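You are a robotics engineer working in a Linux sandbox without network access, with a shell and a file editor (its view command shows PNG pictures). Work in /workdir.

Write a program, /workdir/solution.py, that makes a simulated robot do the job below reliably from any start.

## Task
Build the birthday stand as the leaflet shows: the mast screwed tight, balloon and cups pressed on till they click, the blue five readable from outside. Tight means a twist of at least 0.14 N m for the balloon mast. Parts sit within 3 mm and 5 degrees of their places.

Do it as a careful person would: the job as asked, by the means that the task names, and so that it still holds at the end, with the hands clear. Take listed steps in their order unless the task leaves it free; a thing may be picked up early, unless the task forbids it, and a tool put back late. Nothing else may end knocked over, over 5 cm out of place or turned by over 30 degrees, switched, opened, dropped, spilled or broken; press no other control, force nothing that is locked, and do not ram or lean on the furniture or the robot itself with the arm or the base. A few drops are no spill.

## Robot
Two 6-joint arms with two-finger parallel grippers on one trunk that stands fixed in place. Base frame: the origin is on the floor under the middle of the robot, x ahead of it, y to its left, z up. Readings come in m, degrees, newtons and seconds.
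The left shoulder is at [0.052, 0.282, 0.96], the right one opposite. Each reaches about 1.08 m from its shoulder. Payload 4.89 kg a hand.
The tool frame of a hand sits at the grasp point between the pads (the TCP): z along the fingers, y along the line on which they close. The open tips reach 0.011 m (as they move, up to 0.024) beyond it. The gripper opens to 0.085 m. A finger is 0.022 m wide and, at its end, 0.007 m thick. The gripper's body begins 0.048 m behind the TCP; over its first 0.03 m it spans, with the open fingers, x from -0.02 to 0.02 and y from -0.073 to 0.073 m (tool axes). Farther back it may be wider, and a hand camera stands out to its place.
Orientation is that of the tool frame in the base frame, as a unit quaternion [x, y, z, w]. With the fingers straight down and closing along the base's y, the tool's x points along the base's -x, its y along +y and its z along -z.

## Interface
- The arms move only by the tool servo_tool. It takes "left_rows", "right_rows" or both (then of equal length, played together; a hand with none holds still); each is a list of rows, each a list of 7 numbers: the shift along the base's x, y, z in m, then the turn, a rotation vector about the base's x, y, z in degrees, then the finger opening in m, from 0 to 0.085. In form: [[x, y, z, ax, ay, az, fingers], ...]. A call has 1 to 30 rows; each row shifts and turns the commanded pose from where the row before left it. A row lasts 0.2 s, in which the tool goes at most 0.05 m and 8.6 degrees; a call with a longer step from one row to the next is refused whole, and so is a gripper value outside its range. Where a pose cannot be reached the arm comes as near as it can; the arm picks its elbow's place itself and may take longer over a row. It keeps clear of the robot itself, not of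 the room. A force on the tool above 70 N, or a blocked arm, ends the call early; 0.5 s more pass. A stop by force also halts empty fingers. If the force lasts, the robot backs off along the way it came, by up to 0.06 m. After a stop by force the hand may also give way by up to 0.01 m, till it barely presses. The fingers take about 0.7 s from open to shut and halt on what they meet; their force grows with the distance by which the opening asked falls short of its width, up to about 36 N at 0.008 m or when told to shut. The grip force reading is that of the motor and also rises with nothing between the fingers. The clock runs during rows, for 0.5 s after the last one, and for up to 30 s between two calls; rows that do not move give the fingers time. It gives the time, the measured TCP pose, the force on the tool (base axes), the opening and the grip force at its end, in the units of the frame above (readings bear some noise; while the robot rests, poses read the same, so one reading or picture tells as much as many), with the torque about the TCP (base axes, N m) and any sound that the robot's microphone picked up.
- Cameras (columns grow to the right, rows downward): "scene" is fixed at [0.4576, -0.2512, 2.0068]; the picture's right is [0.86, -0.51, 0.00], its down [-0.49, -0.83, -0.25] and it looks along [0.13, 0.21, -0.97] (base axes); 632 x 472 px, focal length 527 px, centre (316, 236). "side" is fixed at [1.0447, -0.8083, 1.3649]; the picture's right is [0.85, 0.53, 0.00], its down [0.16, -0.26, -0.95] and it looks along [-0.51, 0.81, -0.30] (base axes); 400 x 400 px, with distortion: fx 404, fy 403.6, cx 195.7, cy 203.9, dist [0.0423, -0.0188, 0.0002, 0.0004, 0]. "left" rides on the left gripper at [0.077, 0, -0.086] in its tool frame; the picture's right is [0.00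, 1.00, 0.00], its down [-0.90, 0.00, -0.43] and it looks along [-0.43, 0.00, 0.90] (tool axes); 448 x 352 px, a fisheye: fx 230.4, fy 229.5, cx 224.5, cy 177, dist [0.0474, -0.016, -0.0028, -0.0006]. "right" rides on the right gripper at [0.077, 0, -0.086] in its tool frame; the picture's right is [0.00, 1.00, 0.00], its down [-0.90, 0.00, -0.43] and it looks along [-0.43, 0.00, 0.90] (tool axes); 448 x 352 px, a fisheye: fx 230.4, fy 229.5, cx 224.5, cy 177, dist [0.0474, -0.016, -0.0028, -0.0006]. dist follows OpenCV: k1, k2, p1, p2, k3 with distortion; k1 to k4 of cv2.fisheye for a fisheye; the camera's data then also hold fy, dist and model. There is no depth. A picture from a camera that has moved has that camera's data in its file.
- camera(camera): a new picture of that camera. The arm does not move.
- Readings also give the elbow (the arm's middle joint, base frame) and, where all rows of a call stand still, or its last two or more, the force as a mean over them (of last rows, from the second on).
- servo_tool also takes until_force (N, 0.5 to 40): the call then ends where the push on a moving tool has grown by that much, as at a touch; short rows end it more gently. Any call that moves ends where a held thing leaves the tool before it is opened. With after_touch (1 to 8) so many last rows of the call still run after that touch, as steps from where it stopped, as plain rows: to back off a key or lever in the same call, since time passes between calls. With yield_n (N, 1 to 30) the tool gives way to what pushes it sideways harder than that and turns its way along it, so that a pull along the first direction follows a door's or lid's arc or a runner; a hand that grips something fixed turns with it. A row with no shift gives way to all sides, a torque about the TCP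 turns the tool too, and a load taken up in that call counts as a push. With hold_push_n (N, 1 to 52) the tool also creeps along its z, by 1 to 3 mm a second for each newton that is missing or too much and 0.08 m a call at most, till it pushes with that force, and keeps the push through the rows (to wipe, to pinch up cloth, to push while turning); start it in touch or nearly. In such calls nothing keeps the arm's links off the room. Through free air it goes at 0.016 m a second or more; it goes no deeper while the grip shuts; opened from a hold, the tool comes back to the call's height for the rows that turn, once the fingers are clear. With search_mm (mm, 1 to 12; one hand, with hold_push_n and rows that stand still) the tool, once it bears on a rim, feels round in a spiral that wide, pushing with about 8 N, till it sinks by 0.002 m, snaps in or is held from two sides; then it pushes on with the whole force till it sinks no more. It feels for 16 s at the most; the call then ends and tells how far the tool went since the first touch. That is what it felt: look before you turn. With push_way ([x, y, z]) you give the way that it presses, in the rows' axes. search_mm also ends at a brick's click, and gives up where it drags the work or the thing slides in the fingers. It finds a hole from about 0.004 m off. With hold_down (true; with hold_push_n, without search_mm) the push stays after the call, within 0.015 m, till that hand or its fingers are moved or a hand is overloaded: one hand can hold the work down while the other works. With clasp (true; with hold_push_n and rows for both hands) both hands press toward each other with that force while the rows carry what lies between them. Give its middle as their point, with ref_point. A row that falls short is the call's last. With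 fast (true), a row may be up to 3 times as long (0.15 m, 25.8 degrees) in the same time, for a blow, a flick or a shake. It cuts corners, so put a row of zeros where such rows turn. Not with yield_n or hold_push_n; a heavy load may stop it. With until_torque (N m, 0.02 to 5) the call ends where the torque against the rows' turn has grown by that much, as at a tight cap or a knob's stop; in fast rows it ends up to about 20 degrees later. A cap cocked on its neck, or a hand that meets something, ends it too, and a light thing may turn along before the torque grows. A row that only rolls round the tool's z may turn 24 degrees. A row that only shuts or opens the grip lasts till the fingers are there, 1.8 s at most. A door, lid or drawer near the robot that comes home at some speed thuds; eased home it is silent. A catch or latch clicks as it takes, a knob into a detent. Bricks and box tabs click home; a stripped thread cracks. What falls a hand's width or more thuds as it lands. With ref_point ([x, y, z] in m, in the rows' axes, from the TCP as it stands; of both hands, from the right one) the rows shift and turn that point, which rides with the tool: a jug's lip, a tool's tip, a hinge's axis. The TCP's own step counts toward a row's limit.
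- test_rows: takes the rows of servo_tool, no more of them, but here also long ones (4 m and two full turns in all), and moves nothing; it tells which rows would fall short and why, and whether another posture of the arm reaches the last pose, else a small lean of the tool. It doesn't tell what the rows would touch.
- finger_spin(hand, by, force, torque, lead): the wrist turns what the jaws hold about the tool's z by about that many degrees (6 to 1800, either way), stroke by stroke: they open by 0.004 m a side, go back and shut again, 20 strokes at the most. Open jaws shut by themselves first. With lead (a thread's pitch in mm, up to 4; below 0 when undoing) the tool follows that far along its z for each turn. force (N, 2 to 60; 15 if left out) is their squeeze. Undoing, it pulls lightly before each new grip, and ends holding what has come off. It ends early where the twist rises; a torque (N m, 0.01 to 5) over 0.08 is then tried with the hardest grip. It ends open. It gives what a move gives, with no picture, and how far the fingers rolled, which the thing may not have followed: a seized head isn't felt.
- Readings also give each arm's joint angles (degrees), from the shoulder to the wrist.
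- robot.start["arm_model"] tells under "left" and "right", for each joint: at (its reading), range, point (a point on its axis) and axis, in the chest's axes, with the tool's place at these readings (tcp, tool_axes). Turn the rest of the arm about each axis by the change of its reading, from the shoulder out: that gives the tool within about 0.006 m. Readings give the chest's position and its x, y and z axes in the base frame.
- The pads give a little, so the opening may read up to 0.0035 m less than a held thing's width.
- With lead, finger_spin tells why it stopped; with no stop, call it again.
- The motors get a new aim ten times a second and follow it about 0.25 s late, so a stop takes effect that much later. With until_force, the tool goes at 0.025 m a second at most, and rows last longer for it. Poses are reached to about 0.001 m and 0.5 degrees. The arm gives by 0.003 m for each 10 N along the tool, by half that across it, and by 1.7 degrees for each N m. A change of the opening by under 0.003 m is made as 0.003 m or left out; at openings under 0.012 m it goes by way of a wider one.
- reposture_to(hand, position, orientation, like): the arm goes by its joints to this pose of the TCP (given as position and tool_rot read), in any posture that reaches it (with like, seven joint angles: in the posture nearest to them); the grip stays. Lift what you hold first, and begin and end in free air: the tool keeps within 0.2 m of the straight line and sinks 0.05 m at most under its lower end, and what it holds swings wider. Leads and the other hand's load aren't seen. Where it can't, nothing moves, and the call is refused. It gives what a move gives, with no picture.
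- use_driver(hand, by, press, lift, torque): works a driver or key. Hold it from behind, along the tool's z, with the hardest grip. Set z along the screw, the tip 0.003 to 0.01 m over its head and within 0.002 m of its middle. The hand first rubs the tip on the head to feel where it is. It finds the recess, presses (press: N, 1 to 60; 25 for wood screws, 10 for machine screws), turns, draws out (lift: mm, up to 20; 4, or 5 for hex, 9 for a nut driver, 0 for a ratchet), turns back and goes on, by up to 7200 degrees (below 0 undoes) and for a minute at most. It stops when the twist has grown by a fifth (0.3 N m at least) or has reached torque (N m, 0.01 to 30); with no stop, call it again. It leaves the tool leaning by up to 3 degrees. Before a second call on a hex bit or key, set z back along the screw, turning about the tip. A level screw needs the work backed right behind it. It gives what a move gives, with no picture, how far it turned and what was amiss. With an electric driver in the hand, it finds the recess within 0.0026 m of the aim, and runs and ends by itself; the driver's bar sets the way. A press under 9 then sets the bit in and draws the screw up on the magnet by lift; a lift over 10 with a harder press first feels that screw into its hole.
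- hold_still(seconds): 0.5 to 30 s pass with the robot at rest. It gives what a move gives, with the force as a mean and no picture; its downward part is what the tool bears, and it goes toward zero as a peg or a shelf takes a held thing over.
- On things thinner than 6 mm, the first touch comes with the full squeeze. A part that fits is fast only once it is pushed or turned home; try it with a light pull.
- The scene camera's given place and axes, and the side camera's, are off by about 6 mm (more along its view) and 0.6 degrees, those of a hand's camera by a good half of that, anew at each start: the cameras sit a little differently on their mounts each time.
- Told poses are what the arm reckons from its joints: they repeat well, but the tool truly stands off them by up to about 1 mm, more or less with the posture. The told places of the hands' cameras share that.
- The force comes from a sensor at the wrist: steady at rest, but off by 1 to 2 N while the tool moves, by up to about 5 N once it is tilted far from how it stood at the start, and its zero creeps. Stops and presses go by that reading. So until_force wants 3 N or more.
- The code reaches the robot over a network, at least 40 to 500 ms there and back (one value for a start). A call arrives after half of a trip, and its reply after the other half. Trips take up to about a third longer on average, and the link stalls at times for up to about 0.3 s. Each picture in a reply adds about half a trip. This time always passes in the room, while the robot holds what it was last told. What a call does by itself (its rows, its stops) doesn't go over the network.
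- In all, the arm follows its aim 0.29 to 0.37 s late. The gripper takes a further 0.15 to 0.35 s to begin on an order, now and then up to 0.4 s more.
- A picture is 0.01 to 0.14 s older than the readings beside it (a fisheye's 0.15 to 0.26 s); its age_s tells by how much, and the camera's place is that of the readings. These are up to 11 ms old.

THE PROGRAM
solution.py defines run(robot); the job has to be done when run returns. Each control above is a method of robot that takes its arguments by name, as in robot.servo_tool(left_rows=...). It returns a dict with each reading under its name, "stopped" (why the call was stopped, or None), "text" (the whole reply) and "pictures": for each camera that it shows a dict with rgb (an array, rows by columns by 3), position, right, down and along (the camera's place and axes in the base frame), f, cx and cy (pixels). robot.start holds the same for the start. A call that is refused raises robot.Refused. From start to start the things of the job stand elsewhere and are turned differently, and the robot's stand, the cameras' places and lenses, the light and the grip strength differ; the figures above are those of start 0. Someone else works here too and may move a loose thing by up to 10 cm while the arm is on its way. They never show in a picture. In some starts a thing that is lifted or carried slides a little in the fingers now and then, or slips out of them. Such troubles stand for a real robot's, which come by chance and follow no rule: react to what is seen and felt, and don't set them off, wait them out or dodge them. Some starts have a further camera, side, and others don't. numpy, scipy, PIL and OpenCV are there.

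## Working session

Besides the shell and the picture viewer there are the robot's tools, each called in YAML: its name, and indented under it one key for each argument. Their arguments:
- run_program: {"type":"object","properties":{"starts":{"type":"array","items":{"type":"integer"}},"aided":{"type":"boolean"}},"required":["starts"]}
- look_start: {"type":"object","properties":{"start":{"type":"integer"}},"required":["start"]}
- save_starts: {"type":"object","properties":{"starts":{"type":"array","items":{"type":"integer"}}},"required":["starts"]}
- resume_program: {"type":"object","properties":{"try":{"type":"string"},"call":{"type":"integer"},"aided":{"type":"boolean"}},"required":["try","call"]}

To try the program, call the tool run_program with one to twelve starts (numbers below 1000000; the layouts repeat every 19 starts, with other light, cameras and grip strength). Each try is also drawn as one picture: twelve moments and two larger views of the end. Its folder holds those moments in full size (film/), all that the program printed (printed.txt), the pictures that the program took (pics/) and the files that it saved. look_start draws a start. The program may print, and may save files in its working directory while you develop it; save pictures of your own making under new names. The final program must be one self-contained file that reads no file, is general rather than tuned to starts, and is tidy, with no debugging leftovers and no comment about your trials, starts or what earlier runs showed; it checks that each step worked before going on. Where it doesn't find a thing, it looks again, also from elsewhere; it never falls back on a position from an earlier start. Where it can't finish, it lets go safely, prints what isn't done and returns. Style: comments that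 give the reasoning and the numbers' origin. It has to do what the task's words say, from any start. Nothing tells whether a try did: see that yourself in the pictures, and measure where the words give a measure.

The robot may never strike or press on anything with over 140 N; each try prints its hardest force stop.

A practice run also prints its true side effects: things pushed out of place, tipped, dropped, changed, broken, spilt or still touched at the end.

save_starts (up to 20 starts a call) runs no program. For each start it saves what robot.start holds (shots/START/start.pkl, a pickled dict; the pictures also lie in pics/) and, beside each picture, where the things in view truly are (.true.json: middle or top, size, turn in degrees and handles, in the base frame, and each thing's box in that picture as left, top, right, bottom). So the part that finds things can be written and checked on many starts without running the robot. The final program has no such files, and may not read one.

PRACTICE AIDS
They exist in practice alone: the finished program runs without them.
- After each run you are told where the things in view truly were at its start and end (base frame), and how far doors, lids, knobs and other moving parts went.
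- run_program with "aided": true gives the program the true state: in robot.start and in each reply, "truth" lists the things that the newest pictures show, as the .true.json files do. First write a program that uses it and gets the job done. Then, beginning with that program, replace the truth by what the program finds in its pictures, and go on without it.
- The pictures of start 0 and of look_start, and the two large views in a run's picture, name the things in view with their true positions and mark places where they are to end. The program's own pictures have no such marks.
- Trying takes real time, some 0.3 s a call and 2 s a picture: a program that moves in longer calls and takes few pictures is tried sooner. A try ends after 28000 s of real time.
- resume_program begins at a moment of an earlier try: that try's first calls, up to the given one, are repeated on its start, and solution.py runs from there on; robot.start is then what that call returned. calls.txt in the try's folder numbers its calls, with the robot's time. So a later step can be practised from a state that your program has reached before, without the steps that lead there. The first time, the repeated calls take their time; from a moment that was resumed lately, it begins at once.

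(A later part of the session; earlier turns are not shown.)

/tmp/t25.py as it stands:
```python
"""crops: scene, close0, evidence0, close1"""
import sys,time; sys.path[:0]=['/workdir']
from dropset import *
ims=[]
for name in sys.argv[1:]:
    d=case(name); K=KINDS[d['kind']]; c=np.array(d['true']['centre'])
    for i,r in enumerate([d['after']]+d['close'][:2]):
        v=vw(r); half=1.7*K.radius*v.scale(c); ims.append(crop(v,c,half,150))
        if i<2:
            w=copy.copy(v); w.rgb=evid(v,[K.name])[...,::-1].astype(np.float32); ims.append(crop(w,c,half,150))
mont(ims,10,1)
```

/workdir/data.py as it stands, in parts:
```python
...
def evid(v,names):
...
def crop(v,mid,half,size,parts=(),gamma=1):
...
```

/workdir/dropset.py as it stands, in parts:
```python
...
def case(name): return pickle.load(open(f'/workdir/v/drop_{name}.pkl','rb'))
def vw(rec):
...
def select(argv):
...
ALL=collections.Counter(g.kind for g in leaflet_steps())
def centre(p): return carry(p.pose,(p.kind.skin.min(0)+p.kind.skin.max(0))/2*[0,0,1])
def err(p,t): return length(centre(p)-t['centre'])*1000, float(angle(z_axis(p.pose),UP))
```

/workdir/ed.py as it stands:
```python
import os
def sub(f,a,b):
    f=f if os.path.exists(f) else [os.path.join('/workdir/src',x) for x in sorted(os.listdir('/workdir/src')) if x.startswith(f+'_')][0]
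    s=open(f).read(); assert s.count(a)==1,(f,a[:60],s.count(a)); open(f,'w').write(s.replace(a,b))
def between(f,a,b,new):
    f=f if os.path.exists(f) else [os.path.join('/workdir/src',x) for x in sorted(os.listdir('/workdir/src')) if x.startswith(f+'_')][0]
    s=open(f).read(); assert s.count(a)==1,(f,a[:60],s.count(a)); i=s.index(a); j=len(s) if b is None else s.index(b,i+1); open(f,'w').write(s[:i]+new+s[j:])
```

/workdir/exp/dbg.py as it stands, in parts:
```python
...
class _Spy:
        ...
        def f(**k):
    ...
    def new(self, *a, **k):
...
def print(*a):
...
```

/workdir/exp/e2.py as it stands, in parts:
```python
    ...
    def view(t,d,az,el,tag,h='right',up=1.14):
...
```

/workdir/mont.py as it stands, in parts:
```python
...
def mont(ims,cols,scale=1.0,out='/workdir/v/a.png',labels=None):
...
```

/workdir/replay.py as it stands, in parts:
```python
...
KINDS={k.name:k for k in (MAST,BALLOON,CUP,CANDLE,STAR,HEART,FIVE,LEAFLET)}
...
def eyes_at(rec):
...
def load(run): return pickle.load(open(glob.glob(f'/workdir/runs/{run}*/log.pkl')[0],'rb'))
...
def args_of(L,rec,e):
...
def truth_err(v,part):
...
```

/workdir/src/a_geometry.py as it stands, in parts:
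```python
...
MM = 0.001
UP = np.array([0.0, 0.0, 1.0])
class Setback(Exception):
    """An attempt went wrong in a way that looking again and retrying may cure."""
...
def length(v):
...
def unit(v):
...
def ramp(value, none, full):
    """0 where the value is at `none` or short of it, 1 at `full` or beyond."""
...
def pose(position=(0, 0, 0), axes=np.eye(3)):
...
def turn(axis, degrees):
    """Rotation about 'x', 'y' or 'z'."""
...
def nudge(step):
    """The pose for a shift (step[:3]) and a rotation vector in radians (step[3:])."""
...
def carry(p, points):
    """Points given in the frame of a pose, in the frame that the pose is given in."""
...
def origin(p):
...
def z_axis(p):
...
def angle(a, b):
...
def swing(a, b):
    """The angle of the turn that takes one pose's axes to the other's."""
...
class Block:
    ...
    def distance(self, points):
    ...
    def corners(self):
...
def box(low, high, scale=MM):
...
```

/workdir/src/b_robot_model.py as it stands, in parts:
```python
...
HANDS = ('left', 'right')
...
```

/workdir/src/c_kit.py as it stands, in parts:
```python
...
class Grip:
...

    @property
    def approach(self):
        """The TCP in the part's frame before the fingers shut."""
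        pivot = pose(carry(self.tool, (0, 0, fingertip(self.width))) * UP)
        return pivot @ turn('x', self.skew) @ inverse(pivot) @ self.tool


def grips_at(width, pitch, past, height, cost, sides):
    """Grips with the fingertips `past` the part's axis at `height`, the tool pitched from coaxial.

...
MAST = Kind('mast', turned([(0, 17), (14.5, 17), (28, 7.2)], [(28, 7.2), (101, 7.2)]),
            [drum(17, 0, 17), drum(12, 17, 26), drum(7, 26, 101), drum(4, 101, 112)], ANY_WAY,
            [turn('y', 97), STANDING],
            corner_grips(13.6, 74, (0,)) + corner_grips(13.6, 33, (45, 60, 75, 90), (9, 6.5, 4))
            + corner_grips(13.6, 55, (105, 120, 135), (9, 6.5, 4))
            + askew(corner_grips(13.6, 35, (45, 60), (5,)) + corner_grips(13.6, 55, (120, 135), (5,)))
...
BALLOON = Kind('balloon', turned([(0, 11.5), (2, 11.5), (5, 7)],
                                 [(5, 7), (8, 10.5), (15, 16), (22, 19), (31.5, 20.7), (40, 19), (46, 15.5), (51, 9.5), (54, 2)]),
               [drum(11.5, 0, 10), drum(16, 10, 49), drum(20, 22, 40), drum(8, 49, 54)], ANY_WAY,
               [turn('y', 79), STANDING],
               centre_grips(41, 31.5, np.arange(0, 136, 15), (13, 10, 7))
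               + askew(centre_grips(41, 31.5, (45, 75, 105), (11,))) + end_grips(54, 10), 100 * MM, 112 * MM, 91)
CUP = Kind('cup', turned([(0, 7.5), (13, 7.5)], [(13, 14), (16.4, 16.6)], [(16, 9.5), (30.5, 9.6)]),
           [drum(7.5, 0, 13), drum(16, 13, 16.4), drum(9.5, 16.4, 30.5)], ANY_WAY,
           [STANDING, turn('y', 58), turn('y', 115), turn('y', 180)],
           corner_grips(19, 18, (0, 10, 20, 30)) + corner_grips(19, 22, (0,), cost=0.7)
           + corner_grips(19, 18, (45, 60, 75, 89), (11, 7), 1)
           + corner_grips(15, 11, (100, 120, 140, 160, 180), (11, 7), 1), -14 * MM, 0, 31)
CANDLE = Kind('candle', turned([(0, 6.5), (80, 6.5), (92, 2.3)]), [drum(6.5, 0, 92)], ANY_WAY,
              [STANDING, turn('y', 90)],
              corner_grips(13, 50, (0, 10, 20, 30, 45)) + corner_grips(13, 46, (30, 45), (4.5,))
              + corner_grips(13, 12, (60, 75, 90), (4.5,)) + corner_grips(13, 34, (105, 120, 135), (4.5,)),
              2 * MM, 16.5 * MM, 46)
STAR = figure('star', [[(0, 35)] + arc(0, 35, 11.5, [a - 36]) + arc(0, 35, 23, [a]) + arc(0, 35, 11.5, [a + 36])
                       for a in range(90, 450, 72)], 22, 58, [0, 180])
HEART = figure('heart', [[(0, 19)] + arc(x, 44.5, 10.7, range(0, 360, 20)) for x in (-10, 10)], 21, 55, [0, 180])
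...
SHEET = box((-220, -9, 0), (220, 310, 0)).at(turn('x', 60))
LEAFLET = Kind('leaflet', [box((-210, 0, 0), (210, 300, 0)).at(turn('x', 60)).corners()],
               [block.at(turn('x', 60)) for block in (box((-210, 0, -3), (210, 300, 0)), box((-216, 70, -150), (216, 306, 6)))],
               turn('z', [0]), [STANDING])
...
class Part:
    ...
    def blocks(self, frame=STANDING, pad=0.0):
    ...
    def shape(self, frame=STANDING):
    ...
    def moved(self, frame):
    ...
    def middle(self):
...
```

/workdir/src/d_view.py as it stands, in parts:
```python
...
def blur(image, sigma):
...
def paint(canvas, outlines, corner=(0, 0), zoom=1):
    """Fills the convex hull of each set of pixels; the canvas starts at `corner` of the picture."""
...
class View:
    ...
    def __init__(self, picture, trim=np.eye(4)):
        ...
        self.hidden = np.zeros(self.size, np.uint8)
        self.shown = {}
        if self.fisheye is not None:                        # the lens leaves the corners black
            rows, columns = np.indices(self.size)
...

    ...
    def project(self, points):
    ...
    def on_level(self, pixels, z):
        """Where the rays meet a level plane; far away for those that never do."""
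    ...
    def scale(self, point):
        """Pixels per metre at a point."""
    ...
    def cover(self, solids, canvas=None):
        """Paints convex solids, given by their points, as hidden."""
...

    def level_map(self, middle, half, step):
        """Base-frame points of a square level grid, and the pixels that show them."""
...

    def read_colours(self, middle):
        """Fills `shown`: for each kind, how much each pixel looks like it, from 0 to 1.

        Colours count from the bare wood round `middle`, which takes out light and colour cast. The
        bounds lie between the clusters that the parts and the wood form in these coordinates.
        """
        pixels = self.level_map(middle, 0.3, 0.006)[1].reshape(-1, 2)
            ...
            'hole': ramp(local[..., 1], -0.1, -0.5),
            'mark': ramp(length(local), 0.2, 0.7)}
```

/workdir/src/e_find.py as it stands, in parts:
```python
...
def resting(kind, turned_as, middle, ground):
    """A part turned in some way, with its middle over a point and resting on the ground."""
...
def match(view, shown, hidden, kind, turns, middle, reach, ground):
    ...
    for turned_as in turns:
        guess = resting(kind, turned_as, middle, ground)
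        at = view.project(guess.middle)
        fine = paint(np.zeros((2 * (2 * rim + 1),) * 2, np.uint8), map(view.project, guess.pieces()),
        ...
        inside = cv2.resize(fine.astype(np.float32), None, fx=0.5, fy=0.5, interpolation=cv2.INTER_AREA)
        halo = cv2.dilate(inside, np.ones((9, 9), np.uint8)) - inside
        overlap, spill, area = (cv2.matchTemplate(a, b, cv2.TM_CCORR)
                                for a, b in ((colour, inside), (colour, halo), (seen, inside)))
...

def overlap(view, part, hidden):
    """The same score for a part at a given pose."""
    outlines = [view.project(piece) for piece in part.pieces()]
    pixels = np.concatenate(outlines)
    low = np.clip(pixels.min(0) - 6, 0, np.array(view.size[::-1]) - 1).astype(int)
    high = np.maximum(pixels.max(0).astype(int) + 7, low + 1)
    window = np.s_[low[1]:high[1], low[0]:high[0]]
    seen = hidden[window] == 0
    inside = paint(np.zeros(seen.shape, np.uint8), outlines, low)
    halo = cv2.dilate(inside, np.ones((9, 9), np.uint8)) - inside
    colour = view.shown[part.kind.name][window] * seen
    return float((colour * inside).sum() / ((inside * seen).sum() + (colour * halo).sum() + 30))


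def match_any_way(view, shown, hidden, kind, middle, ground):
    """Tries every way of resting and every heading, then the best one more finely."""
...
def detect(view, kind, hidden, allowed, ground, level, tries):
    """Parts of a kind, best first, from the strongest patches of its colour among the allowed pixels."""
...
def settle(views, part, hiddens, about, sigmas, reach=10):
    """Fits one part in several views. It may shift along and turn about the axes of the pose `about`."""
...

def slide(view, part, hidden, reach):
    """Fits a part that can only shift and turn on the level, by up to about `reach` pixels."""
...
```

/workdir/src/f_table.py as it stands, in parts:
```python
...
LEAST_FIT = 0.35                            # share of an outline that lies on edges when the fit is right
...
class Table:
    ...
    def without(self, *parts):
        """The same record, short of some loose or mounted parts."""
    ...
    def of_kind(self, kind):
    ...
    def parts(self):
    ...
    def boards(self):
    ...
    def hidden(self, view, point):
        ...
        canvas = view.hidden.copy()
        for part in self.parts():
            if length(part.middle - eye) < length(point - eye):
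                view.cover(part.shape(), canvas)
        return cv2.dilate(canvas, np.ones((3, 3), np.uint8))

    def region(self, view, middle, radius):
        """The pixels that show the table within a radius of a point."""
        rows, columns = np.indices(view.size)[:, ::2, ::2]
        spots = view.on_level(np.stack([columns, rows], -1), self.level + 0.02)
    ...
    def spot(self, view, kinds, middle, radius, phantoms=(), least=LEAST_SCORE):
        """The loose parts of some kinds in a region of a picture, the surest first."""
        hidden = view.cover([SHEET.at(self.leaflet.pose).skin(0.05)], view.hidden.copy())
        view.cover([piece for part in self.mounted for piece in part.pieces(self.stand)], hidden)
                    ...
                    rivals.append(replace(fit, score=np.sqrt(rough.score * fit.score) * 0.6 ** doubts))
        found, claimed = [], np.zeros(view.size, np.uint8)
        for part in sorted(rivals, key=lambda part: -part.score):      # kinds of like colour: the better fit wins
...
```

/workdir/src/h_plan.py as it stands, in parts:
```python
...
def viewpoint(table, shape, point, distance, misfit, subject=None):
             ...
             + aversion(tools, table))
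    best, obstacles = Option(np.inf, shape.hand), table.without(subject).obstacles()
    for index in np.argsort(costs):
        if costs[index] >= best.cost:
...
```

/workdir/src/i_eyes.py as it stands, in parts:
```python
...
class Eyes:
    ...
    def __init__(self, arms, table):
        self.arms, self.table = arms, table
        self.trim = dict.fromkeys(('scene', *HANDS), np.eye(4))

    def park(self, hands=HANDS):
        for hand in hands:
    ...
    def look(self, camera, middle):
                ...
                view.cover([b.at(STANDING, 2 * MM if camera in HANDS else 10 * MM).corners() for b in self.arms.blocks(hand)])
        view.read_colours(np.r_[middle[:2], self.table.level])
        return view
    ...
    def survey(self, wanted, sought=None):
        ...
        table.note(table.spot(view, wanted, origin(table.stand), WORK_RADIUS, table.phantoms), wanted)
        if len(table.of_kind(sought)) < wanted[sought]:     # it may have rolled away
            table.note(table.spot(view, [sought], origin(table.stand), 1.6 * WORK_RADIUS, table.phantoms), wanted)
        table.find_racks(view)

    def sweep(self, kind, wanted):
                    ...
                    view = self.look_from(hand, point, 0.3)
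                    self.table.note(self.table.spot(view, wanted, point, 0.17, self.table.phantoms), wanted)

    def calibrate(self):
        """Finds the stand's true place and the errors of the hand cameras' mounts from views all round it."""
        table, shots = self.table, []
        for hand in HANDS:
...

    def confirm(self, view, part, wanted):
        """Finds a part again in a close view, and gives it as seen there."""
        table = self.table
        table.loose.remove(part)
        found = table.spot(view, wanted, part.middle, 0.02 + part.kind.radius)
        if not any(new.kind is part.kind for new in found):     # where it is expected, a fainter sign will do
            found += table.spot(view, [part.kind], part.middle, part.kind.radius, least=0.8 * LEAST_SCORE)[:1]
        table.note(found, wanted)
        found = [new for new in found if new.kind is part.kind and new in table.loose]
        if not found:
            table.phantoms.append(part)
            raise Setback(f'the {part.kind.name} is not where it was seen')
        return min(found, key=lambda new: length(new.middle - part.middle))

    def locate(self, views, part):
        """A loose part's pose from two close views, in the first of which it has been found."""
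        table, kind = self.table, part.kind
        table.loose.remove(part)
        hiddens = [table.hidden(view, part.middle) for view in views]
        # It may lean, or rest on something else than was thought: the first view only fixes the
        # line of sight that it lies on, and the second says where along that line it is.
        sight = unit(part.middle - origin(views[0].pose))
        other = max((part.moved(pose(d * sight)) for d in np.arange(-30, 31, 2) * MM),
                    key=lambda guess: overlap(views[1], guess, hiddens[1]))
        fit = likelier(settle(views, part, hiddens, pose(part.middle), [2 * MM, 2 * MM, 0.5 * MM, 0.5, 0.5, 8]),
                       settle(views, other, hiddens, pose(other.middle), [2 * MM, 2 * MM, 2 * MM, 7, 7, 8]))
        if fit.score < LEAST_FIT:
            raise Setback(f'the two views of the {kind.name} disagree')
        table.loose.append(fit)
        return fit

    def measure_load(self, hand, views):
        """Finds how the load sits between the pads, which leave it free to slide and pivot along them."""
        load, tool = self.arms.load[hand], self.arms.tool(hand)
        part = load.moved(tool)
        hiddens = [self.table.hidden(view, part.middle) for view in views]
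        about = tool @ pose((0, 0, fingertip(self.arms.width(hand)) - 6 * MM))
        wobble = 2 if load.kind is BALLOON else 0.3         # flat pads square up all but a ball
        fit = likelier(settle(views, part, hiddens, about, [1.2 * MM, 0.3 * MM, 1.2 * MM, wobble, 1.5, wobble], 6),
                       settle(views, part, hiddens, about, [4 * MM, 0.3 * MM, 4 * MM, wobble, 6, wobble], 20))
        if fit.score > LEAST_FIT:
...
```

View /workdir/v/a.png

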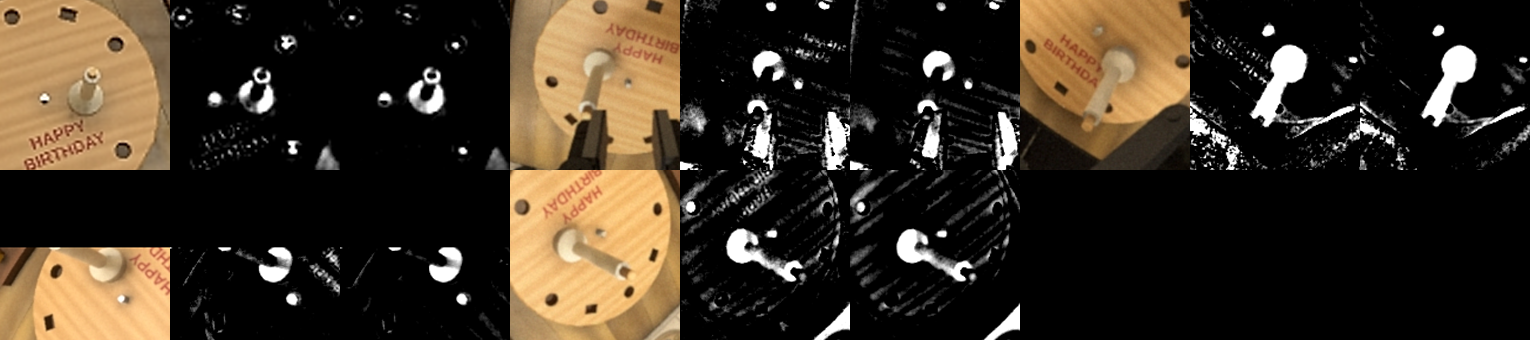

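```bash
cd /workdir; cp -r src /tmp/src_e11; cat > /tmp/e12.py <<'E'
import sys; sys.path.insert(0,'/workdir')
from ed import *
sub('d','''    def read_colours(self, middle):
        """Fills `shown`: for each kind, how much each pixel looks like it, from 0 to 1.

        Colours count from the bare wood round `middle`, which takes out light and colour cast. The
        bounds lie between the clusters that the parts and the wood form in these coordinates.
        """''','''    def read_colours(self, middle, stray=None):
        """Fills `shown`: for each kind, how much each pixel looks like it, from 0 to 1.

        Colours count from the bare wood round `middle`, which takes out light and colour cast. The
        bounds lie between the clusters that the parts and the wood form in these coordinates. For
        a `stray` kind, which may have fallen, fainter signs count too.
        """''')
sub('d','''            'mark': ramp(length(local), 0.2, 0.7)}
''','''            'mark': ramp(length(local), 0.2, 0.7)}
        # A figure that lies flat catches the sheen, and a mast that stands takes on the wood's colour.
        redder, bluer, lighter = local[..., 0] - local[..., 1], local[..., 2] - local[..., 1], local[..., 1]
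        faint = {STAR: ramp(lighter, 0.15, 0.28) * ramp(redder, 0.06, 0.0), HEART: ramp(redder, 0.1, 0.2),
                 MAST: np.maximum(ramp(bluer - redder, 0.04, 0.14), 0.6 * ramp(lighter, -0.1, -0.2) * ramp(redder, 0.04, 0.0))}
        if stray in faint:
            self.shown[stray.name] = np.maximum(self.shown[stray.name], faint[stray])
''')
between('e','def overlap(view, part, hidden):','def match_any_way','''def overlap(view, part, hidden):
    """The same score for a part at a given pose."""
    pieces = part.pieces()
    pixels = view.project(np.concatenate(pieces))
    low = np.clip(pixels.min(0) - 6, 0, np.array(view.size[::-1]) - 1).astype(int)
    high = np.maximum(pixels.max(0).astype(int) + 7, low + 1)
    window = np.s_[low[1]:high[1], low[0]:high[0]]
    seen = hidden[window] == 0
    inside = paint(np.zeros(seen.shape, np.uint8), np.split(pixels, np.cumsum([len(p) for p in pieces[:-1]], dtype=int)), low)
    halo = cv2.dilate(inside, np.ones((13, 13), np.uint8)) - inside
    colour = view.shown[part.kind.name][window] * seen
    return float((colour * inside).sum() / (0.8 * (inside * seen).sum() + 0.2 * inside.sum() + (colour * halo).sum() + 30))


''')
sub('e','''def slide(view, part, hidden, reach):''','''def tumble(views, part, hiddens):
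    """Fits of a part that may lie or lean in any way: it climbs by colour from scattered turns, then fits edges."""
    kind, random = part.kind, np.random.default_rng(0)

    def merit(frame):
        return sum(overlap(view, Part(kind, frame @ pose(-kind.middle)), hidden) for view, hidden in zip(views, hiddens))

    def apart(a, b):
        return angle(z_axis(a), z_axis(b)) if kind.round else swing(a @ kind.twins, b).min()

    def leaders(frames, count):
        kept = []
        for frame in sorted(frames, key=merit, reverse=True):
            if len(kept) < count and all(apart(frame, other) > 25 for other in kept):
                kept.append(frame)
        return kept

    def climb(frame):
        best = merit(frame)
        for spread in np.geomspace(1, 0.15, 120):
            tried = frame @ nudge(spread * random.normal(size=6) * np.repeat([3 * MM, 0.17], 3))
            score = merit(tried)
            if score > best:
                frame, best = tried, score
        return frame

    turns = Rotation.from_quat(random.normal(size=(200 if kind.round else 1200, 4))).as_matrix()
    return [settle(views, Part(kind, frame @ pose(-kind.middle)), hiddens, frame, [1.5 * MM] * 3 + [5] * 3, 6)
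            for frame in leaders(map(climb, leaders(pose(part.middle, turns), 4 if kind.round else 10)), 4)]


def slide(view, part, hidden, reach):''')
sub('f','''        for part in self.parts():
            if length(part.middle - eye) < length(point - eye):
                view.cover(part.shape(), canvas)
''','''        for part in self.parts():
            if length(part.middle - eye) < length(point - eye):
                view.cover(part.shape(), canvas)
        foot = np.r_[point[:2], self.level + 2 * MM]
        for board in self.boards():         # a thing beside a board is partly hidden from across it
            if board.distance(foot) > 0 > board.distance(np.linspace(foot - 0.01 * unit(eye - foot) * UP, eye, 60)).min():
                view.cover([board.corners()], canvas)
''')
between('f','        hidden = view.cover([SHEET.at','        found, claimed = [], np.zeros','''        mounted = view.cover([piece for part in self.mounted for piece in part.pieces(self.stand)], view.hidden.copy())
        mounted = cv2.dilate(mounted, np.ones((5, 5), np.uint8))
        region = self.region(view, middle, radius)
        rivals = []
        for kind in kinds:
            # The leaflet has the parts printed on it, and the least bit of its edge looks like the mast.
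            sheet = LEAFLET.blocks[0].at(self.leaflet.pose, 10 * MM if kind is MAST else MM)
            hidden = view.cover([sheet.corners()], mounted.copy())
            for rough in detect(view, kind, hidden, region, self.ground, self.level, 10):
                if rough.score > 0.3:       # a real part has both the colour and the edges; glare has no edges
                    fit = slide(view, rough, hidden, 3)
                    doubts = sum(other.kind is kind and length(other.middle - fit.middle) < 25 * MM
                                 for other in phantoms)
                    rivals.append(replace(fit, score=np.sqrt(rough.score * fit.score) * 0.6 ** doubts))
''')
sub('h','''table.without(subject).obstacles()
''','''table.without(subject).obstacles() + table.boards()
''')
sub('i','''        self.trim = dict.fromkeys(('scene', *HANDS), np.eye(4))
''','''        self.trim = dict.fromkeys(('scene', *HANDS), np.eye(4))
        self.stray = None                   # the kind that is being sought after a setback
''')
sub('i','view.read_colours(np.r_[middle[:2], self.table.level])','view.read_colours(np.r_[middle[:2], self.table.level], self.stray)')
E
python3 /tmp/e12.py; grep -n "SHEET" src/*.py
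```

```text
src/c_kit.py:159:SHEET = box((-220, -9, 0), (220, 310, 0)).at(turn('x', 60))
```

```bash
cd /workdir; cat > /tmp/e13.py <<'E'
import sys; sys.path.insert(0,'/workdir')
from ed import *
sub('c','''SHEET = box((-220, -9, 0), (220, 310, 0)).at(turn('x', 60))
''','')
sub('d','''    def level_map(self''','''    def showing(self, block):
        """The pixels that show the upper face of a block too big for its edges to count as straight."""
        rows, columns = np.indices(self.size)[:, ::2, ::2]
        eye, rays, normal = origin(self.pose), self.rays(np.stack([columns, rows], -1) + 0.5), z_axis(block.place)
        reach = (carry(block.place, block.half * UP) - eye) @ normal / (rays @ normal)
        hit = (reach > 0) & (block.distance(eye + reach[..., None] * rays) < 0.1 * MM)
        return cv2.resize(hit.astype(np.uint8), self.size[::-1], interpolation=cv2.INTER_NEAREST)

    def level_map(self''')
sub('f','''board.distance(np.linspace(foot - 0.01 * unit(eye - foot) * UP, eye, 60)).min():
                view.cover([board.corners()], canvas)
''','''board.distance(np.linspace(foot, eye, 60)).min():
                canvas |= view.showing(board)
''')
sub('f','''            # The leaflet has the parts printed on it, and the least bit of its edge looks like the mast.
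            sheet = LEAFLET.blocks[0].at(self.leaflet.pose, 10 * MM if kind is MAST else MM)
            hidden = view.cover([sheet.corners()], mounted.copy())
''','''            hidden = mounted | sheets[kind is MAST]
''')
sub('f','''        region = self.region(view, middle, radius)
        rivals = []
''','''        # The leaflet has the parts printed on it, and the least bit of its edge looks like the mast.
        sheets = [view.showing(self.leaflet.blocks(pad=pad)[0]) for pad in (MM, 12 * MM)]
        region = self.region(view, middle, radius)
        rivals = []
''')
between('i','    def confirm(self','    def measure_load','''    def confirm(self, view, part, wanted):
        """Finds a part again in a close view, and gives it as seen there."""
        table = self.table
        table.loose.remove(part)
        found = table.spot(view, wanted, part.middle, 0.02 + part.kind.radius)
        if not any(new.kind is part.kind for new in found):     # it may lean, and then fits no way of resting well
            found += detect(view, part.kind, table.hidden(view, part.middle) | view.showing(table.leaflet.blocks()[0]),
                            table.region(view, part.middle, part.kind.radius), table.ground, table.level, 3)[:1]
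        table.note(found, wanted)
        found = [new for new in found if new.kind is part.kind and new in table.loose]
        if not found:
            table.phantoms.append(part)
            raise Setback(f'the {part.kind.name} is not where it was seen')
        return min(found, key=lambda new: length(new.middle - part.middle))

    def locate(self, views, part):
        """A loose part's pose from close views, in the first of which it has been found."""
        table = self.table
        table.loose.remove(part)
        hiddens = [table.hidden(view, part.middle) for view in views]

        def colour(guess):
            return np.mean([overlap(view, guess, hidden) for view, hidden in zip(views, hiddens)])

        # It may lean, or rest on something else than was thought: the first view only fixes the
        # line of sight that it lies on, and the others say where along that line it is.
        sight = unit(part.middle - origin(views[0].pose))
        other = max((part.moved(pose(d * sight)) for d in np.arange(-40, 41, 2) * MM), key=colour)
        fits = [settle(views, part, hiddens, pose(part.middle), [2 * MM, 2 * MM, 0.5 * MM, 0.5, 0.5, 8]),
                settle(views, other, hiddens, pose(other.middle), [2 * MM, 2 * MM, 2 * MM, 7, 7, 8]),
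                *tumble(views, other, hiddens)]
        self.debug = [(fit, colour(fit)) for fit in fits]
        merits = [np.sqrt(fit.score * colour(fit)) - doubt for fit, doubt in zip(fits, (0, 0.035, *[0.05] * 4))]
        fit = fits[np.argmax(merits)]
        if fit.score < LEAST_FIT:
            table.phantoms.append(part)
            raise Setback(f'the views of the {part.kind.name} disagree')
        table.loose.append(fit)
        return fit

''')
E
python3 /tmp/e13.py
cat > /tmp/t28.py <<'E'
"""confirm + locate on the drop set; scene stage only for the kind"""
import sys,time; sys.path[:0]=['/workdir']
from dropset import *
from multiprocessing import Pool
verbose='-v' in sys.argv; argv=[a for a in sys.argv[1:] if a!='-v']
def vs(rec,K):
    e=eyes_at(rec); e.stray=K; v=e.look(*rec['args'][:2]); v.truth=rec['truth']; return v
def one(name):
    cv2.setNumThreads(1)
    d=case(name); K=KINDS[d['kind']]; t=d['true']; e=eyes_at(d['after']); T=e.table; v=vs(d['after'],K); e.stray=K
    T.note(T.spot(v,[K]+[k for k in (CUP,STAR) if K in (CUP,STAR) and k is not K]+([CANDLE] if K is HEART else []),origin(T.stand),WORK_RADIUS),ALL)
    c=[p for p in T.of_kind(K) if length((centre(p)-t['centre'])[:2])<0.035]; s=f"{name} {K.name} t{t['tilt']} z{t['centre'][2]*1000-970:.0f}: "
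    if not c: return s+'NOT SEEN',None,None
    p=min(c,key=lambda p:length(centre(p)-t['centre'])); s+='scene %.2f e%.0f t%.0f'%(p.score,*err(p,t)); V=[vs(r,K) for r in d['close'][:2]]; ims=None; ok=False; res=None
    try:
        p=e.confirm(V[0],p,ALL); s+=' | conf %.2f e%.0f t%.0f'%(p.score,*err(p,t)); t0=time.time()
        try: p=e.locate(V,p); a,b=err(p,t); s+=' | loc %.2f e%.1f t%.0f'%(p.score,a,b); ok=a<(4 if K is BALLOON else 2.5) and abs(b-t['tilt'])<6; res=(name,(p.kind.name,p.pose,p.score,p.sunk))
        finally:
            s+=' %.0fs '%(time.time()-t0)+' '.join('[%.0f/%.0f e%.0f t%.0f]'%(f.score*100,c*100,*err(f,t)) for f,c in e.debug[:4])
            ims=[crop(w,np.array(t['centre']),1.7*K.radius*w.scale(p.middle),150,[p]) for w in V]
    except Setback as x: s+=' '+str(x)[-16:]
    return (None,None,res) if ok and not verbose else (s,ims,res)
if __name__=='__main__':
    R=Pool(2).map(one,select(argv),1); ims=[]
    for s,i,_ in R:
        if s: print(s); ims+=i or []
    pickle.dump([r[2] for r in R if r[2]],open('/tmp/located.pkl','wb'))
    print(sum(r[0] is None for r in R),'ok of',len(R))
    if ims: mont(ims,10,1)
E
time python3 /tmp/t28.py
```

```text
30.70 mast t66 z38: scene 0.52 e26 t97 | conf 0.48 e14 t97 0s [22/44 e14 t97] [30/54 e30 t93] [32/56 e35 t96] [23/48 e17 t50] he mast disagree
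30.283 star t72 z43: scene 0.68 e14 t0 | conf 0.66 e19 t0 | loc 0.62 e12.0 t144 1s [13/36 e19 t0] [58/82 e6 t1] [59/82 e6 t1] [50/82 e11 t71]
30.328 heart t73 z41: scene 0.62 e18 t0 | conf 0.44 e14 t0 | loc 0.39 e23.2 t58 1s [18/36 e16 t0] [29/68 e22 t6] [31/72 e26 t144] [31/73 e4 t92]
31.176 cup t0 z41: scene 0.87 e1 t0 | conf 0.51 e33 t0 | loc 0.69 e2.7 t2 0s [17/31 e33 t0] [69/84 e3 t2] [69/85 e3 t2] [61/83 e4 t123]
31.282 star t90 z6: scene 0.69 e2 t90 | conf 0.56 e29 t0 | loc 0.40 e5.6 t91 1s [15/39 e29 t0] [18/54 e9 t9] [38/76 e11 t94] [40/77 e6 t91]
31.350 five t59 z24: scene 0.54 e39 t0 | conf 0.33 e18 t90 2s [19/44 e20 t90] [19/44 e20 t92] [33/59 e22 t90] [22/58 e20 t128] he five disagree
32.187 cup t172 z17: scene 0.88 e4 t0 | conf 0.76 e3 t0 | loc 0.75 e3.5 t6 0s [62/86 e3 t0] [75/88 e3 t6] [77/88 e3 t10] [58/86 e2 t129]
32.274 star t90 z6: scene 0.53 e6 t90 | conf 0.61 e35 t0 | loc 0.47 e12.0 t90 1s [13/29 e36 t0] [17/56 e7 t2] [47/73 e12 t90] [47/72 e12 t90]
32.386 candle t10 z51: NOT SEEN
33.158 cup t180 z15: scene 0.83 e1 t0 | conf 0.83 e3 t0 | loc 0.77 e1.9 t0 0s [77/91 e2 t0] [79/91 e2 t0] [81/91 e2 t179] [78/92 e2 t2]
34.311 star t90 z6: scene 0.55 e5 t90 | conf 0.56 e34 t0 1s [9/36 e33 t0] [12/52 e19 t2] [16/60 e6 t71] [13/58 e27 t107] he star disagree
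34.353 heart t90 z6: NOT SEEN
34.389 five t59 z24: scene 0.51 e11 t0 | conf 0.29 e26 t90 | loc 0.45 e9.1 t42 2s [11/35 e27 t90] [15/45 e21 t93] [45/74 e9 t42] [39/71 e10 t36]
35.67 mast t97 z12: NOT SEEN
35.348 five t90 z32: scene 0.68 e0 t90 | conf 0.46 e54 t0 2s [12/23 e53 t0] [19/43 e26 t9] [19/57 e21 t51] [24/55 e22 t152] he five disagree
36.190 cup t113 z15: scene 0.64 e1 t0 | conf 0.62 e2 t0 | loc 0.67 e3.6 t62 0s [41/79 e0 t0] [59/83 e4 t8] [67/85 e4 t62] [66/85 e1 t116]
36.230 cup t0 z33: scene 0.79 e13 t0 | conf 0.45 e18 t0 0s [0/0 e17 t0] [0/10 e7 t4] [27/13 e3 t56] [22/14 e4 t84] the cup disagree
37.382 five t90 z6: scene 0.65 e2 t90 | conf 0.50 e43 t0 2s [10/25 e43 t0] [18/48 e4 t9] [32/63 e12 t48] [23/56 e6 t20] he five disagree
62 ok of 80
real	2m0.514s
user	3m55.740s
sys	0m0.620s
```

```bash
cd /workdir; cat > /tmp/e14.py <<'E'
import sys; sys.path.insert(0,'/workdir')
from ed import *
sub('e','''        guess = resting(kind, turned_as, middle, ground)
        at = view''','''        height = resting(kind, turned_as, middle, ground).middle[2]
        guess = resting(kind, turned_as, view.on_level(centre, height), ground)
        at = view''')
sub('e','''        halo = cv2.dilate(inside, np.ones((9, 9), np.uint8)) - inside
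        overlap, spill''','''        halo = cv2.dilate(inside, np.ones((9, 9), np.uint8)) - inside
        overlap, spill''')
E
python3 /tmp/e14.py; python3 /tmp/t28.py 30.70 30.283 30.328 31.176 31.282 31.350 32.274 34.311 34.353 34.389 35.67 35.348 37.382 32.386 36.397 37.344
```

```text
30.70 mast t66 z38: scene 0.52 e26 t97 | conf 0.48 e14 t97 0s [22/44 e14 t97] [29/53 e30 t94] [31/56 e32 t92] [23/49 e14 t51] he mast disagree
31.176 cup t0 z41: scene 0.87 e1 t0 | conf 0.51 e33 t0 | loc 0.69 e2.7 t2 0s [17/31 e33 t0] [69/84 e3 t2] [69/85 e3 t2] [61/83 e4 t123]
31.282 star t90 z6: scene 0.69 e2 t90 | conf 0.65 e3 t90 | loc 0.59 e2.7 t90 1s [59/76 e3 t90] [60/76 e3 t88] [60/76 e3 t88] [40/76 e6 t90]
32.386 candle t10 z51: NOT SEEN
34.353 heart t90 z6: NOT SEEN
35.67 mast t97 z12: NOT SEEN
37.344 heart t148 z27: scene 0.54 e14 t0 | conf 0.26 e21 t90 1s [26/47 e23 t90] [30/47 e19 t86] [22/64 e27 t105] [32/60 e16 t125] e heart disagree
9 ok of 16
```

View /workdir/v/a.png

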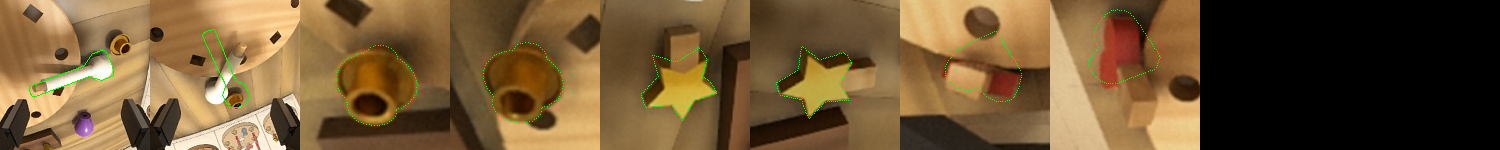

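```bash
cd /workdir; cat > /tmp/t29.py <<'E'
import sys,time; sys.path[:0]=['/workdir','/tmp']
from dropset import *
from t28 import vs
ims=[]
for name,len_ in [(a.rstrip('+'),a.endswith('+')) for a in sys.argv[1:]]:
    d=case(name); K=KINDS[d['kind']]; t=d['true']; c=np.array(t['centre']); e=eyes_at(d['after']); T=e.table; v=vs(d['after'],K if len_ else None)
    f=T.spot(v,[K],origin(T.stand),WORK_RADIUS,least=0.1)
    print(name,[('%.2f e%.0f t%.0f'%(p.score,*err(p,t))) for p in f])
    r=detect(v,K,v.hidden,T.region(v,c,0.04),T.ground,T.level,2); print('  near',[('%.2f/%.2f e%.0f t%.0f'%(p.score,slide(v,p,v.hidden,3).score,*err(p,t))) for p in r])
    w=copy.copy(v); w.rgb=evid(v,[K.name])[...,::-1].astype(np.float32); ims+=[crop(v,c,200,300,f),crop(w,c,200,300),crop(v,c,40,300,r),crop(w,c,40,300,r)]
mont(ims,4,1)
E
python3 /tmp/t29.py 32.386 34.353+ 30.70
```

```text
32.386 ['0.82 e171 t0', '0.79 e117 t0', '0.75 e61 t0', '0.72 e47 t0', '0.42 e7 t0', '0.37 e475 t0']
  near ['0.55/0.34 e6 t0']
34.353 ['0.65 e371 t0', '0.56 e375 t0', '0.54 e392 t0', '0.51 e99 t0', '0.48 e28 t0', '0.47 e115 t0', '0.40 e416 t0', '0.37 e228 t0', '0.33 e304 t0', '0.32 e178 t0']
  near ['0.69/0.33 e30 t0']
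30.70 ['0.73 e6 t97']
  near ['0.73/0.73 e4 t97']
```

View /workdir/v/a.png

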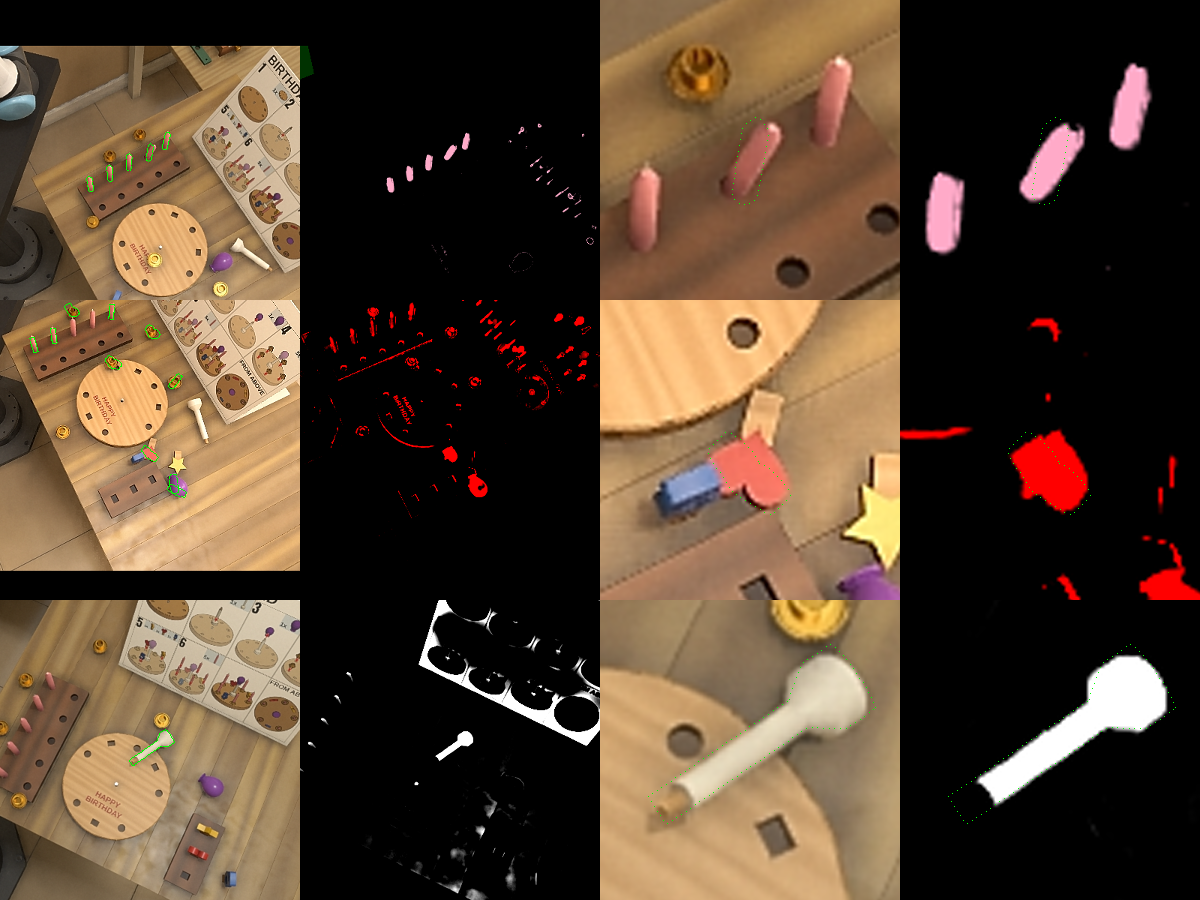

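```bash
cd /workdir; cat > /tmp/e15.py <<'E'
import sys; sys.path.insert(0,'/workdir')
from ed import *
sub('d','def read_colours(self, middle, stray=None):','def read_colours(self, middle):')
sub('d','''in these coordinates. For
        a `stray` kind, which may have fallen, fainter signs count too.
''','''in these coordinates.
''')
between('d','        # A figure that lies flat catches',None,'''        redder, bluer, lighter = local[..., 0] - local[..., 1], local[..., 2] - local[..., 1], local[..., 1]
        self.faint = {
            'star': ramp(lighter, 0.15, 0.28) * ramp(redder, 0.06, 0.0),
            'heart': ramp(redder, 0.1, 0.2) * ramp(np.abs(bluer - 0.1), 0.35, 0.2),
            'mast': np.maximum(ramp(bluer - redder, 0.04, 0.14), 0.6 * ramp(lighter, -0.1, -0.2) * ramp(redder, 0.04, 0.0))}

    def relent(self, kind, where=1.0):
        """Counts fainter signs too: a figure that lies flat catches the sheen, a standing mast the wood's colour."""
        self.shown[kind.name] = np.maximum(self.shown[kind.name], self.faint.get(kind.name, 0) * where)

''')
sub('d','''        self.shown = {}
''','''        self.shown, self.faint = {}, {}
''')
sub('c','''    @property
    def middle(self):
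        return carry(self.pose, self.kind.middle)
''','''    @property
    def middle(self):
        return carry(self.pose, self.kind.middle)

    @property
    def upset(self):
        """Whether it does not stand or lie in the way that is usual for its kind."""
        return abs(self.pose[2, 2] - self.kind.rests[0][2, 2]) > 0.3
''')
sub('i','''        self.stray = None                   # the kind that is being sought after a setback
''','''        self.at_first = None                # the scene camera's picture before anything was touched
''')
sub('i','view.read_colours(np.r_[middle[:2], self.table.level], self.stray)','view.read_colours(np.r_[middle[:2], self.table.level])')
sub('i','''        if len(table.of_kind(sought)) < wanted[sought]:     # it may have rolled away
            table.note(table.spot(view, [sought], origin(table.stand), 1.6 * WORK_RADIUS, table.phantoms), wanted)
''','''        self.at_first = self.at_first or view
        if len(table.of_kind(sought)) < wanted[sought]:     # it may have rolled away, or lean on something
            changed = ramp(length(blur(view.log - self.at_first.log, 0.7)), 0.08, 0.2)
            view.relent(sought, changed)
            view.shown[sought.name] *= cv2.dilate(changed, np.ones((9, 9), np.uint8))
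            table.note(table.spot(view, [sought], origin(table.stand), 1.6 * WORK_RADIUS, table.phantoms, 0.3), wanted)
''')
sub('i','''                    self.table.note(self.table.spot(view, wanted, point, 0.17, self.table.phantoms), wanted)
''','''                    self.table.note(self.table.spot(view, wanted, point, 0.17, self.table.phantoms), wanted)
                    if len(self.table.of_kind(kind)) < wanted[kind]:
                        view.relent(kind)
                        self.table.note(self.table.spot(view, [kind], point, 0.17, self.table.phantoms), wanted)
''')
sub('i','''        found = table.spot(view, wanted, part.middle, 0.02 + part.kind.radius)
''','''        if part.upset:
            view.relent(part.kind)
        found = table.spot(view, wanted, part.middle, 0.02 + part.kind.radius)
''')
sub('i','''        hiddens = [table.hidden(view, part.middle) for view in views]

        def colour(guess):''','''        hiddens = [table.hidden(view, part.middle) for view in views]
        for view in views if part.upset else ():
            view.relent(part.kind)

        def colour(guess):''')
sub('f','''        mounted = view.cover([piece for part in self.mounted for piece in part.pieces(self.stand)], view.hidden.copy())
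        mounted = cv2.dilate(mounted, np.ones((5, 5), np.uint8))
''','''        known = [part.moved(self.stand) for part in self.mounted] + [part for part in self.loose if part.kind not in kinds]
        known = cv2.dilate(view.cover([piece for part in known for piece in part.pieces()], view.hidden.copy()),
                           np.ones((5, 5), np.uint8))
''')
sub('f','hidden = mounted | sheets','hidden = known | sheets')
E
python3 /tmp/e15.py
cat > /tmp/t28.py <<'E'
"""survey + confirm + locate on the drop set"""
import sys,time; sys.path[:0]=['/workdir']
from dropset import *
from multiprocessing import Pool
verbose='-v' in sys.argv; argv=[a for a in sys.argv[1:] if a!='-v']
def one(name):
    cv2.setNumThreads(1)
    d=case(name); K=KINDS[d['kind']]; t=d['true']; e=eyes_at(d['after']); T=e.table; e.at_first=vw(d['before']); e.park=lambda *a:None
    T.find_racks=T.find_leaflet=lambda v:None; W=collections.Counter({k:ALL[k] for k in ([CUP,STAR] if K in (CUP,STAR) else [K])})
    keep=[p for p in T.loose if p.kind not in W]; note=T.note
    def note2(f,w): note(f,ALL)
    T.note=note2; e.survey(W,K)
    c=[p for p in T.of_kind(K) if length((centre(p)-t['centre'])[:2])<0.035]; s=f"{name} {K.name} t{t['tilt']} z{t['centre'][2]*1000-970:.0f}: "
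    if not c: return s+'NOT SEEN '+str([('%.2f e%.0f t%.0f'%(p.score,*err(p,t))) for p in T.of_kind(K)]),None,None
    p=min(c,key=lambda p:length(centre(p)-t['centre'])); s+='scene %.2f e%.0f t%.0f'%(p.score,*err(p,t)); V=[vw(r) for r in d['close'][:2]]; ims=None; ok=False; res=None
    try:
        p=e.confirm(V[0],p,ALL); s+=' | conf %.2f e%.0f t%.0f'%(p.score,*err(p,t)); t0=time.time()
        try: p=e.locate(V,p); a,b=err(p,t); s+=' | loc %.2f e%.1f t%.0f'%(p.score,a,b); ok=a<(4 if K is BALLOON else 3) and abs(b-t['tilt'])<6
        finally:
            s+=' '+' '.join('[%.0f/%.0f e%.0f t%.0f]'%(f.score*100,c*100,*err(f,t)) for f,c in e.debug[:4])
            ims=[crop(w,np.array(t['centre']),1.7*K.radius*w.scale(p.middle),150,[p]) for w in V]
        if ok: res=(name,[(q.kind.name,q.pose,q.score,q.sunk) for q in T.loose])
    except Setback as x: s+=' '+str(x)[-16:]
    return (None,None,res) if ok and not verbose else (s,ims,res)
if __name__=='__main__':
    R=Pool(2).map(one,select(argv),1); ims=[]
    for s,i,_ in R:
        if s: print(s); ims+=i or []
    if not argv: pickle.dump([r[2] for r in R if r[2]],open('/tmp/located.pkl','wb'))
    print(sum(r[0] is None for r in R),'ok of',len(R))
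    if ims: mont(ims,10,1)
E
time python3 /tmp/t28.py
```

```text
30.70 mast t66 z38: scene 0.74 e6 t97 | conf 0.59 e35 t97 | loc 0.56 e18.6 t83 [31/57 e34 t97] [44/54 e31 t88] [56/59 e19 t83] [18/42 e27 t46]
32.187 cup t172 z17: scene 0.88 e4 t0 | conf 0.76 e3 t0 | loc 0.75 e3.5 t6 [62/86 e3 t0] [75/88 e3 t6] [77/88 e3 t10] [58/86 e2 t129]
32.386 candle t10 z51: scene 0.42 e7 t0 | conf 0.87 e60 t0 | loc 0.84 e60.2 t0 [84/75 e60 t0] [84/75 e60 t0] [75/72 e60 t179] [70/70 e60 t1]
33.158 cup t180 z15: scene 0.83 e1 t0 | conf 0.84 e3 t0 | loc 0.77 e1.9 t0 [77/91 e2 t0] [78/91 e2 t1] [78/91 e2 t2] [81/91 e3 t179]
36.190 cup t113 z15: scene 0.64 e1 t0 | conf 0.62 e2 t0 | loc 0.67 e3.6 t62 [41/79 e0 t0] [59/83 e4 t8] [67/85 e4 t62] [66/85 e1 t116]
36.230 cup t0 z33: scene 0.82 e13 t0 | conf 0.45 e18 t0 | loc 0.39 e2.4 t69 [0/0 e17 t0] [0/9 e7 t4] [23/14 e3 t57] [14/13 e6 t44]
37.344 heart t148 z27: scene 0.57 e15 t0 here it was seen
73 ok of 80
real	2m5.074s
user	4m4.655s
sys	0m1.131s
```

```bash
cd /workdir; cat > /tmp/t30.py <<'E'
"""locate replays on ordinary runs: t30.py RUN,RUN"""
import sys,time; sys.path[:0]=['/workdir']
from replay import *
from multiprocessing import Pool
def one(run):
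    cv2.setNumThreads(1); L=load(run); out=[]
    for r in L:
        if r['what']=='locate':
            e=eyes_at(r); a=args_of(L,r,e); t0=time.time()
            try: p=e.locate(*a)
            except Setback as s: out.append((run,r['n'],a[1].kind.name,99,99,0,-1,str(s),0)); continue
            te=truth_err(a[0][1],p) or truth_err(a[0][0],p); k=[f is p for f,_ in e.debug].index(True)
            out.append((run,r['n'],p.kind.name,length(te[0]),te[1],te[2] if not p.kind.round else 0,k,' '.join('[%.0f/%.0f e%.1f t%.0f]'%(f.score*100,c*100,length(truth_err(a[0][0],f)[0]),angle(z_axis(f.pose),UP)) for f,c in e.debug[:4]),time.time()-t0))
    return out
if __name__=='__main__':
    R=sum(Pool(2).map(one,sys.argv[1].split(','),1),[])
    for x in R:
        if x[6]>=2 or x[6]<0 or x[3]>(4 if x[2]=='balloon' else 2.6) or abs(x[4])>4 or min(abs(x[5]),abs(abs(x[5])-180))>5: print(x[0],x[1],x[2],'e%.1f dt%.1f dy%.1f pick%d'%x[3:7],x[7])
    print(len(R),collections.Counter(x[6] for x in R),'mean err %.2f time %.1f'%(np.mean([min(x[3],9) for x in R]),np.mean([x[8] for x in R])))
E
python3 /tmp/t30.py 020_start21,021_start20,021_start22,021_start23,021_start24,021_start26,026_start32,026_start34,026_start36,026_start37
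```

```text
020_start21 139 cup e3.7 dt1.8 dy0.0 pick1 [60/84 e2.2 t0] [67/84 e3.7 t2] [68/84 e3.6 t5] [56/84 e4.1 t125]
020_start21 446 five e1.2 dt0.6 dy-0.4 pick2 [20/65 e1.8 t0] [28/76 e2.5 t13] [73/89 e1.2 t1] [50/85 e2.0 t7]
021_start20 239 cup e1.5 dt14.0 dy0.0 pick2 [49/85 e2.0 t0] [55/86 e2.6 t5] [57/87 e1.5 t14] [54/87 e4.7 t165]
021_start20 397 cup e3.2 dt5.7 dy0.0 pick1 [67/86 e1.2 t0] [72/87 e3.2 t6] [70/86 e1.8 t8] [66/87 e6.0 t174]
021_start22 155 cup e4.6 dt6.0 dy0.0 pick1 [67/87 e2.5 t0] [77/86 e4.6 t6] [69/87 e2.7 t12] [72/85 e4.8 t22]
021_start22 263 cup e2.2 dt6.6 dy0.0 pick1 [63/90 e1.7 t0] [70/90 e2.2 t7] [69/90 e1.9 t4] [64/89 e2.4 t32]
021_start22 369 cup e3.8 dt3.4 dy0.0 pick1 [65/90 e1.7 t0] [74/88 e3.8 t3] [74/88 e3.8 t3] [64/87 e7.1 t160]
021_start23 423 star e99.0 dt99.0 dy0.0 pick-1 the views of the star disagree
021_start23 437 star e8.0 dt-79.3 dy171.8 pick4 [18/51 e8.5 t0] [28/59 e10.3 t12] [42/62 e14.7 t51] [35/61 e4.4 t96]
021_start23 451 star e99.0 dt99.0 dy0.0 pick-1 the views of the star disagree
021_start23 465 star e6.7 dt-82.2 dy171.0 pick4 [16/50 e7.8 t0] [28/54 e10.1 t10] [41/59 e15.1 t49] [40/57 e4.3 t172]
021_start23 508 star e13.2 dt-93.2 dy-9.9 pick1 [16/51 e15.3 t0] [42/65 e13.2 t20] [26/65 e13.9 t148] [33/65 e23.4 t79]
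026_start34 48 mast e0.8 dt-0.4 dy0.0 pick3 [29/47 e3.5 t97] [50/49 e6.8 t97] [29/53 e14.8 t69] [69/52 e0.8 t97]
026_start34 163 cup e1.0 dt6.6 dy0.0 pick1 [60/86 e0.7 t0] [66/87 e1.0 t7] [67/84 e1.7 t16] [65/85 e4.3 t161]
026_start37 124 cup e3.1 dt1.1 dy0.0 pick1 [65/84 e2.0 t0] [73/84 e3.1 t1] [72/84 e3.1 t2] [73/83 e5.7 t177]
132 Counter({0: 114, 1: 11, 2: 2, -1: 2, 4: 2, 3: 1}) mean err 1.71 time 0.5
```

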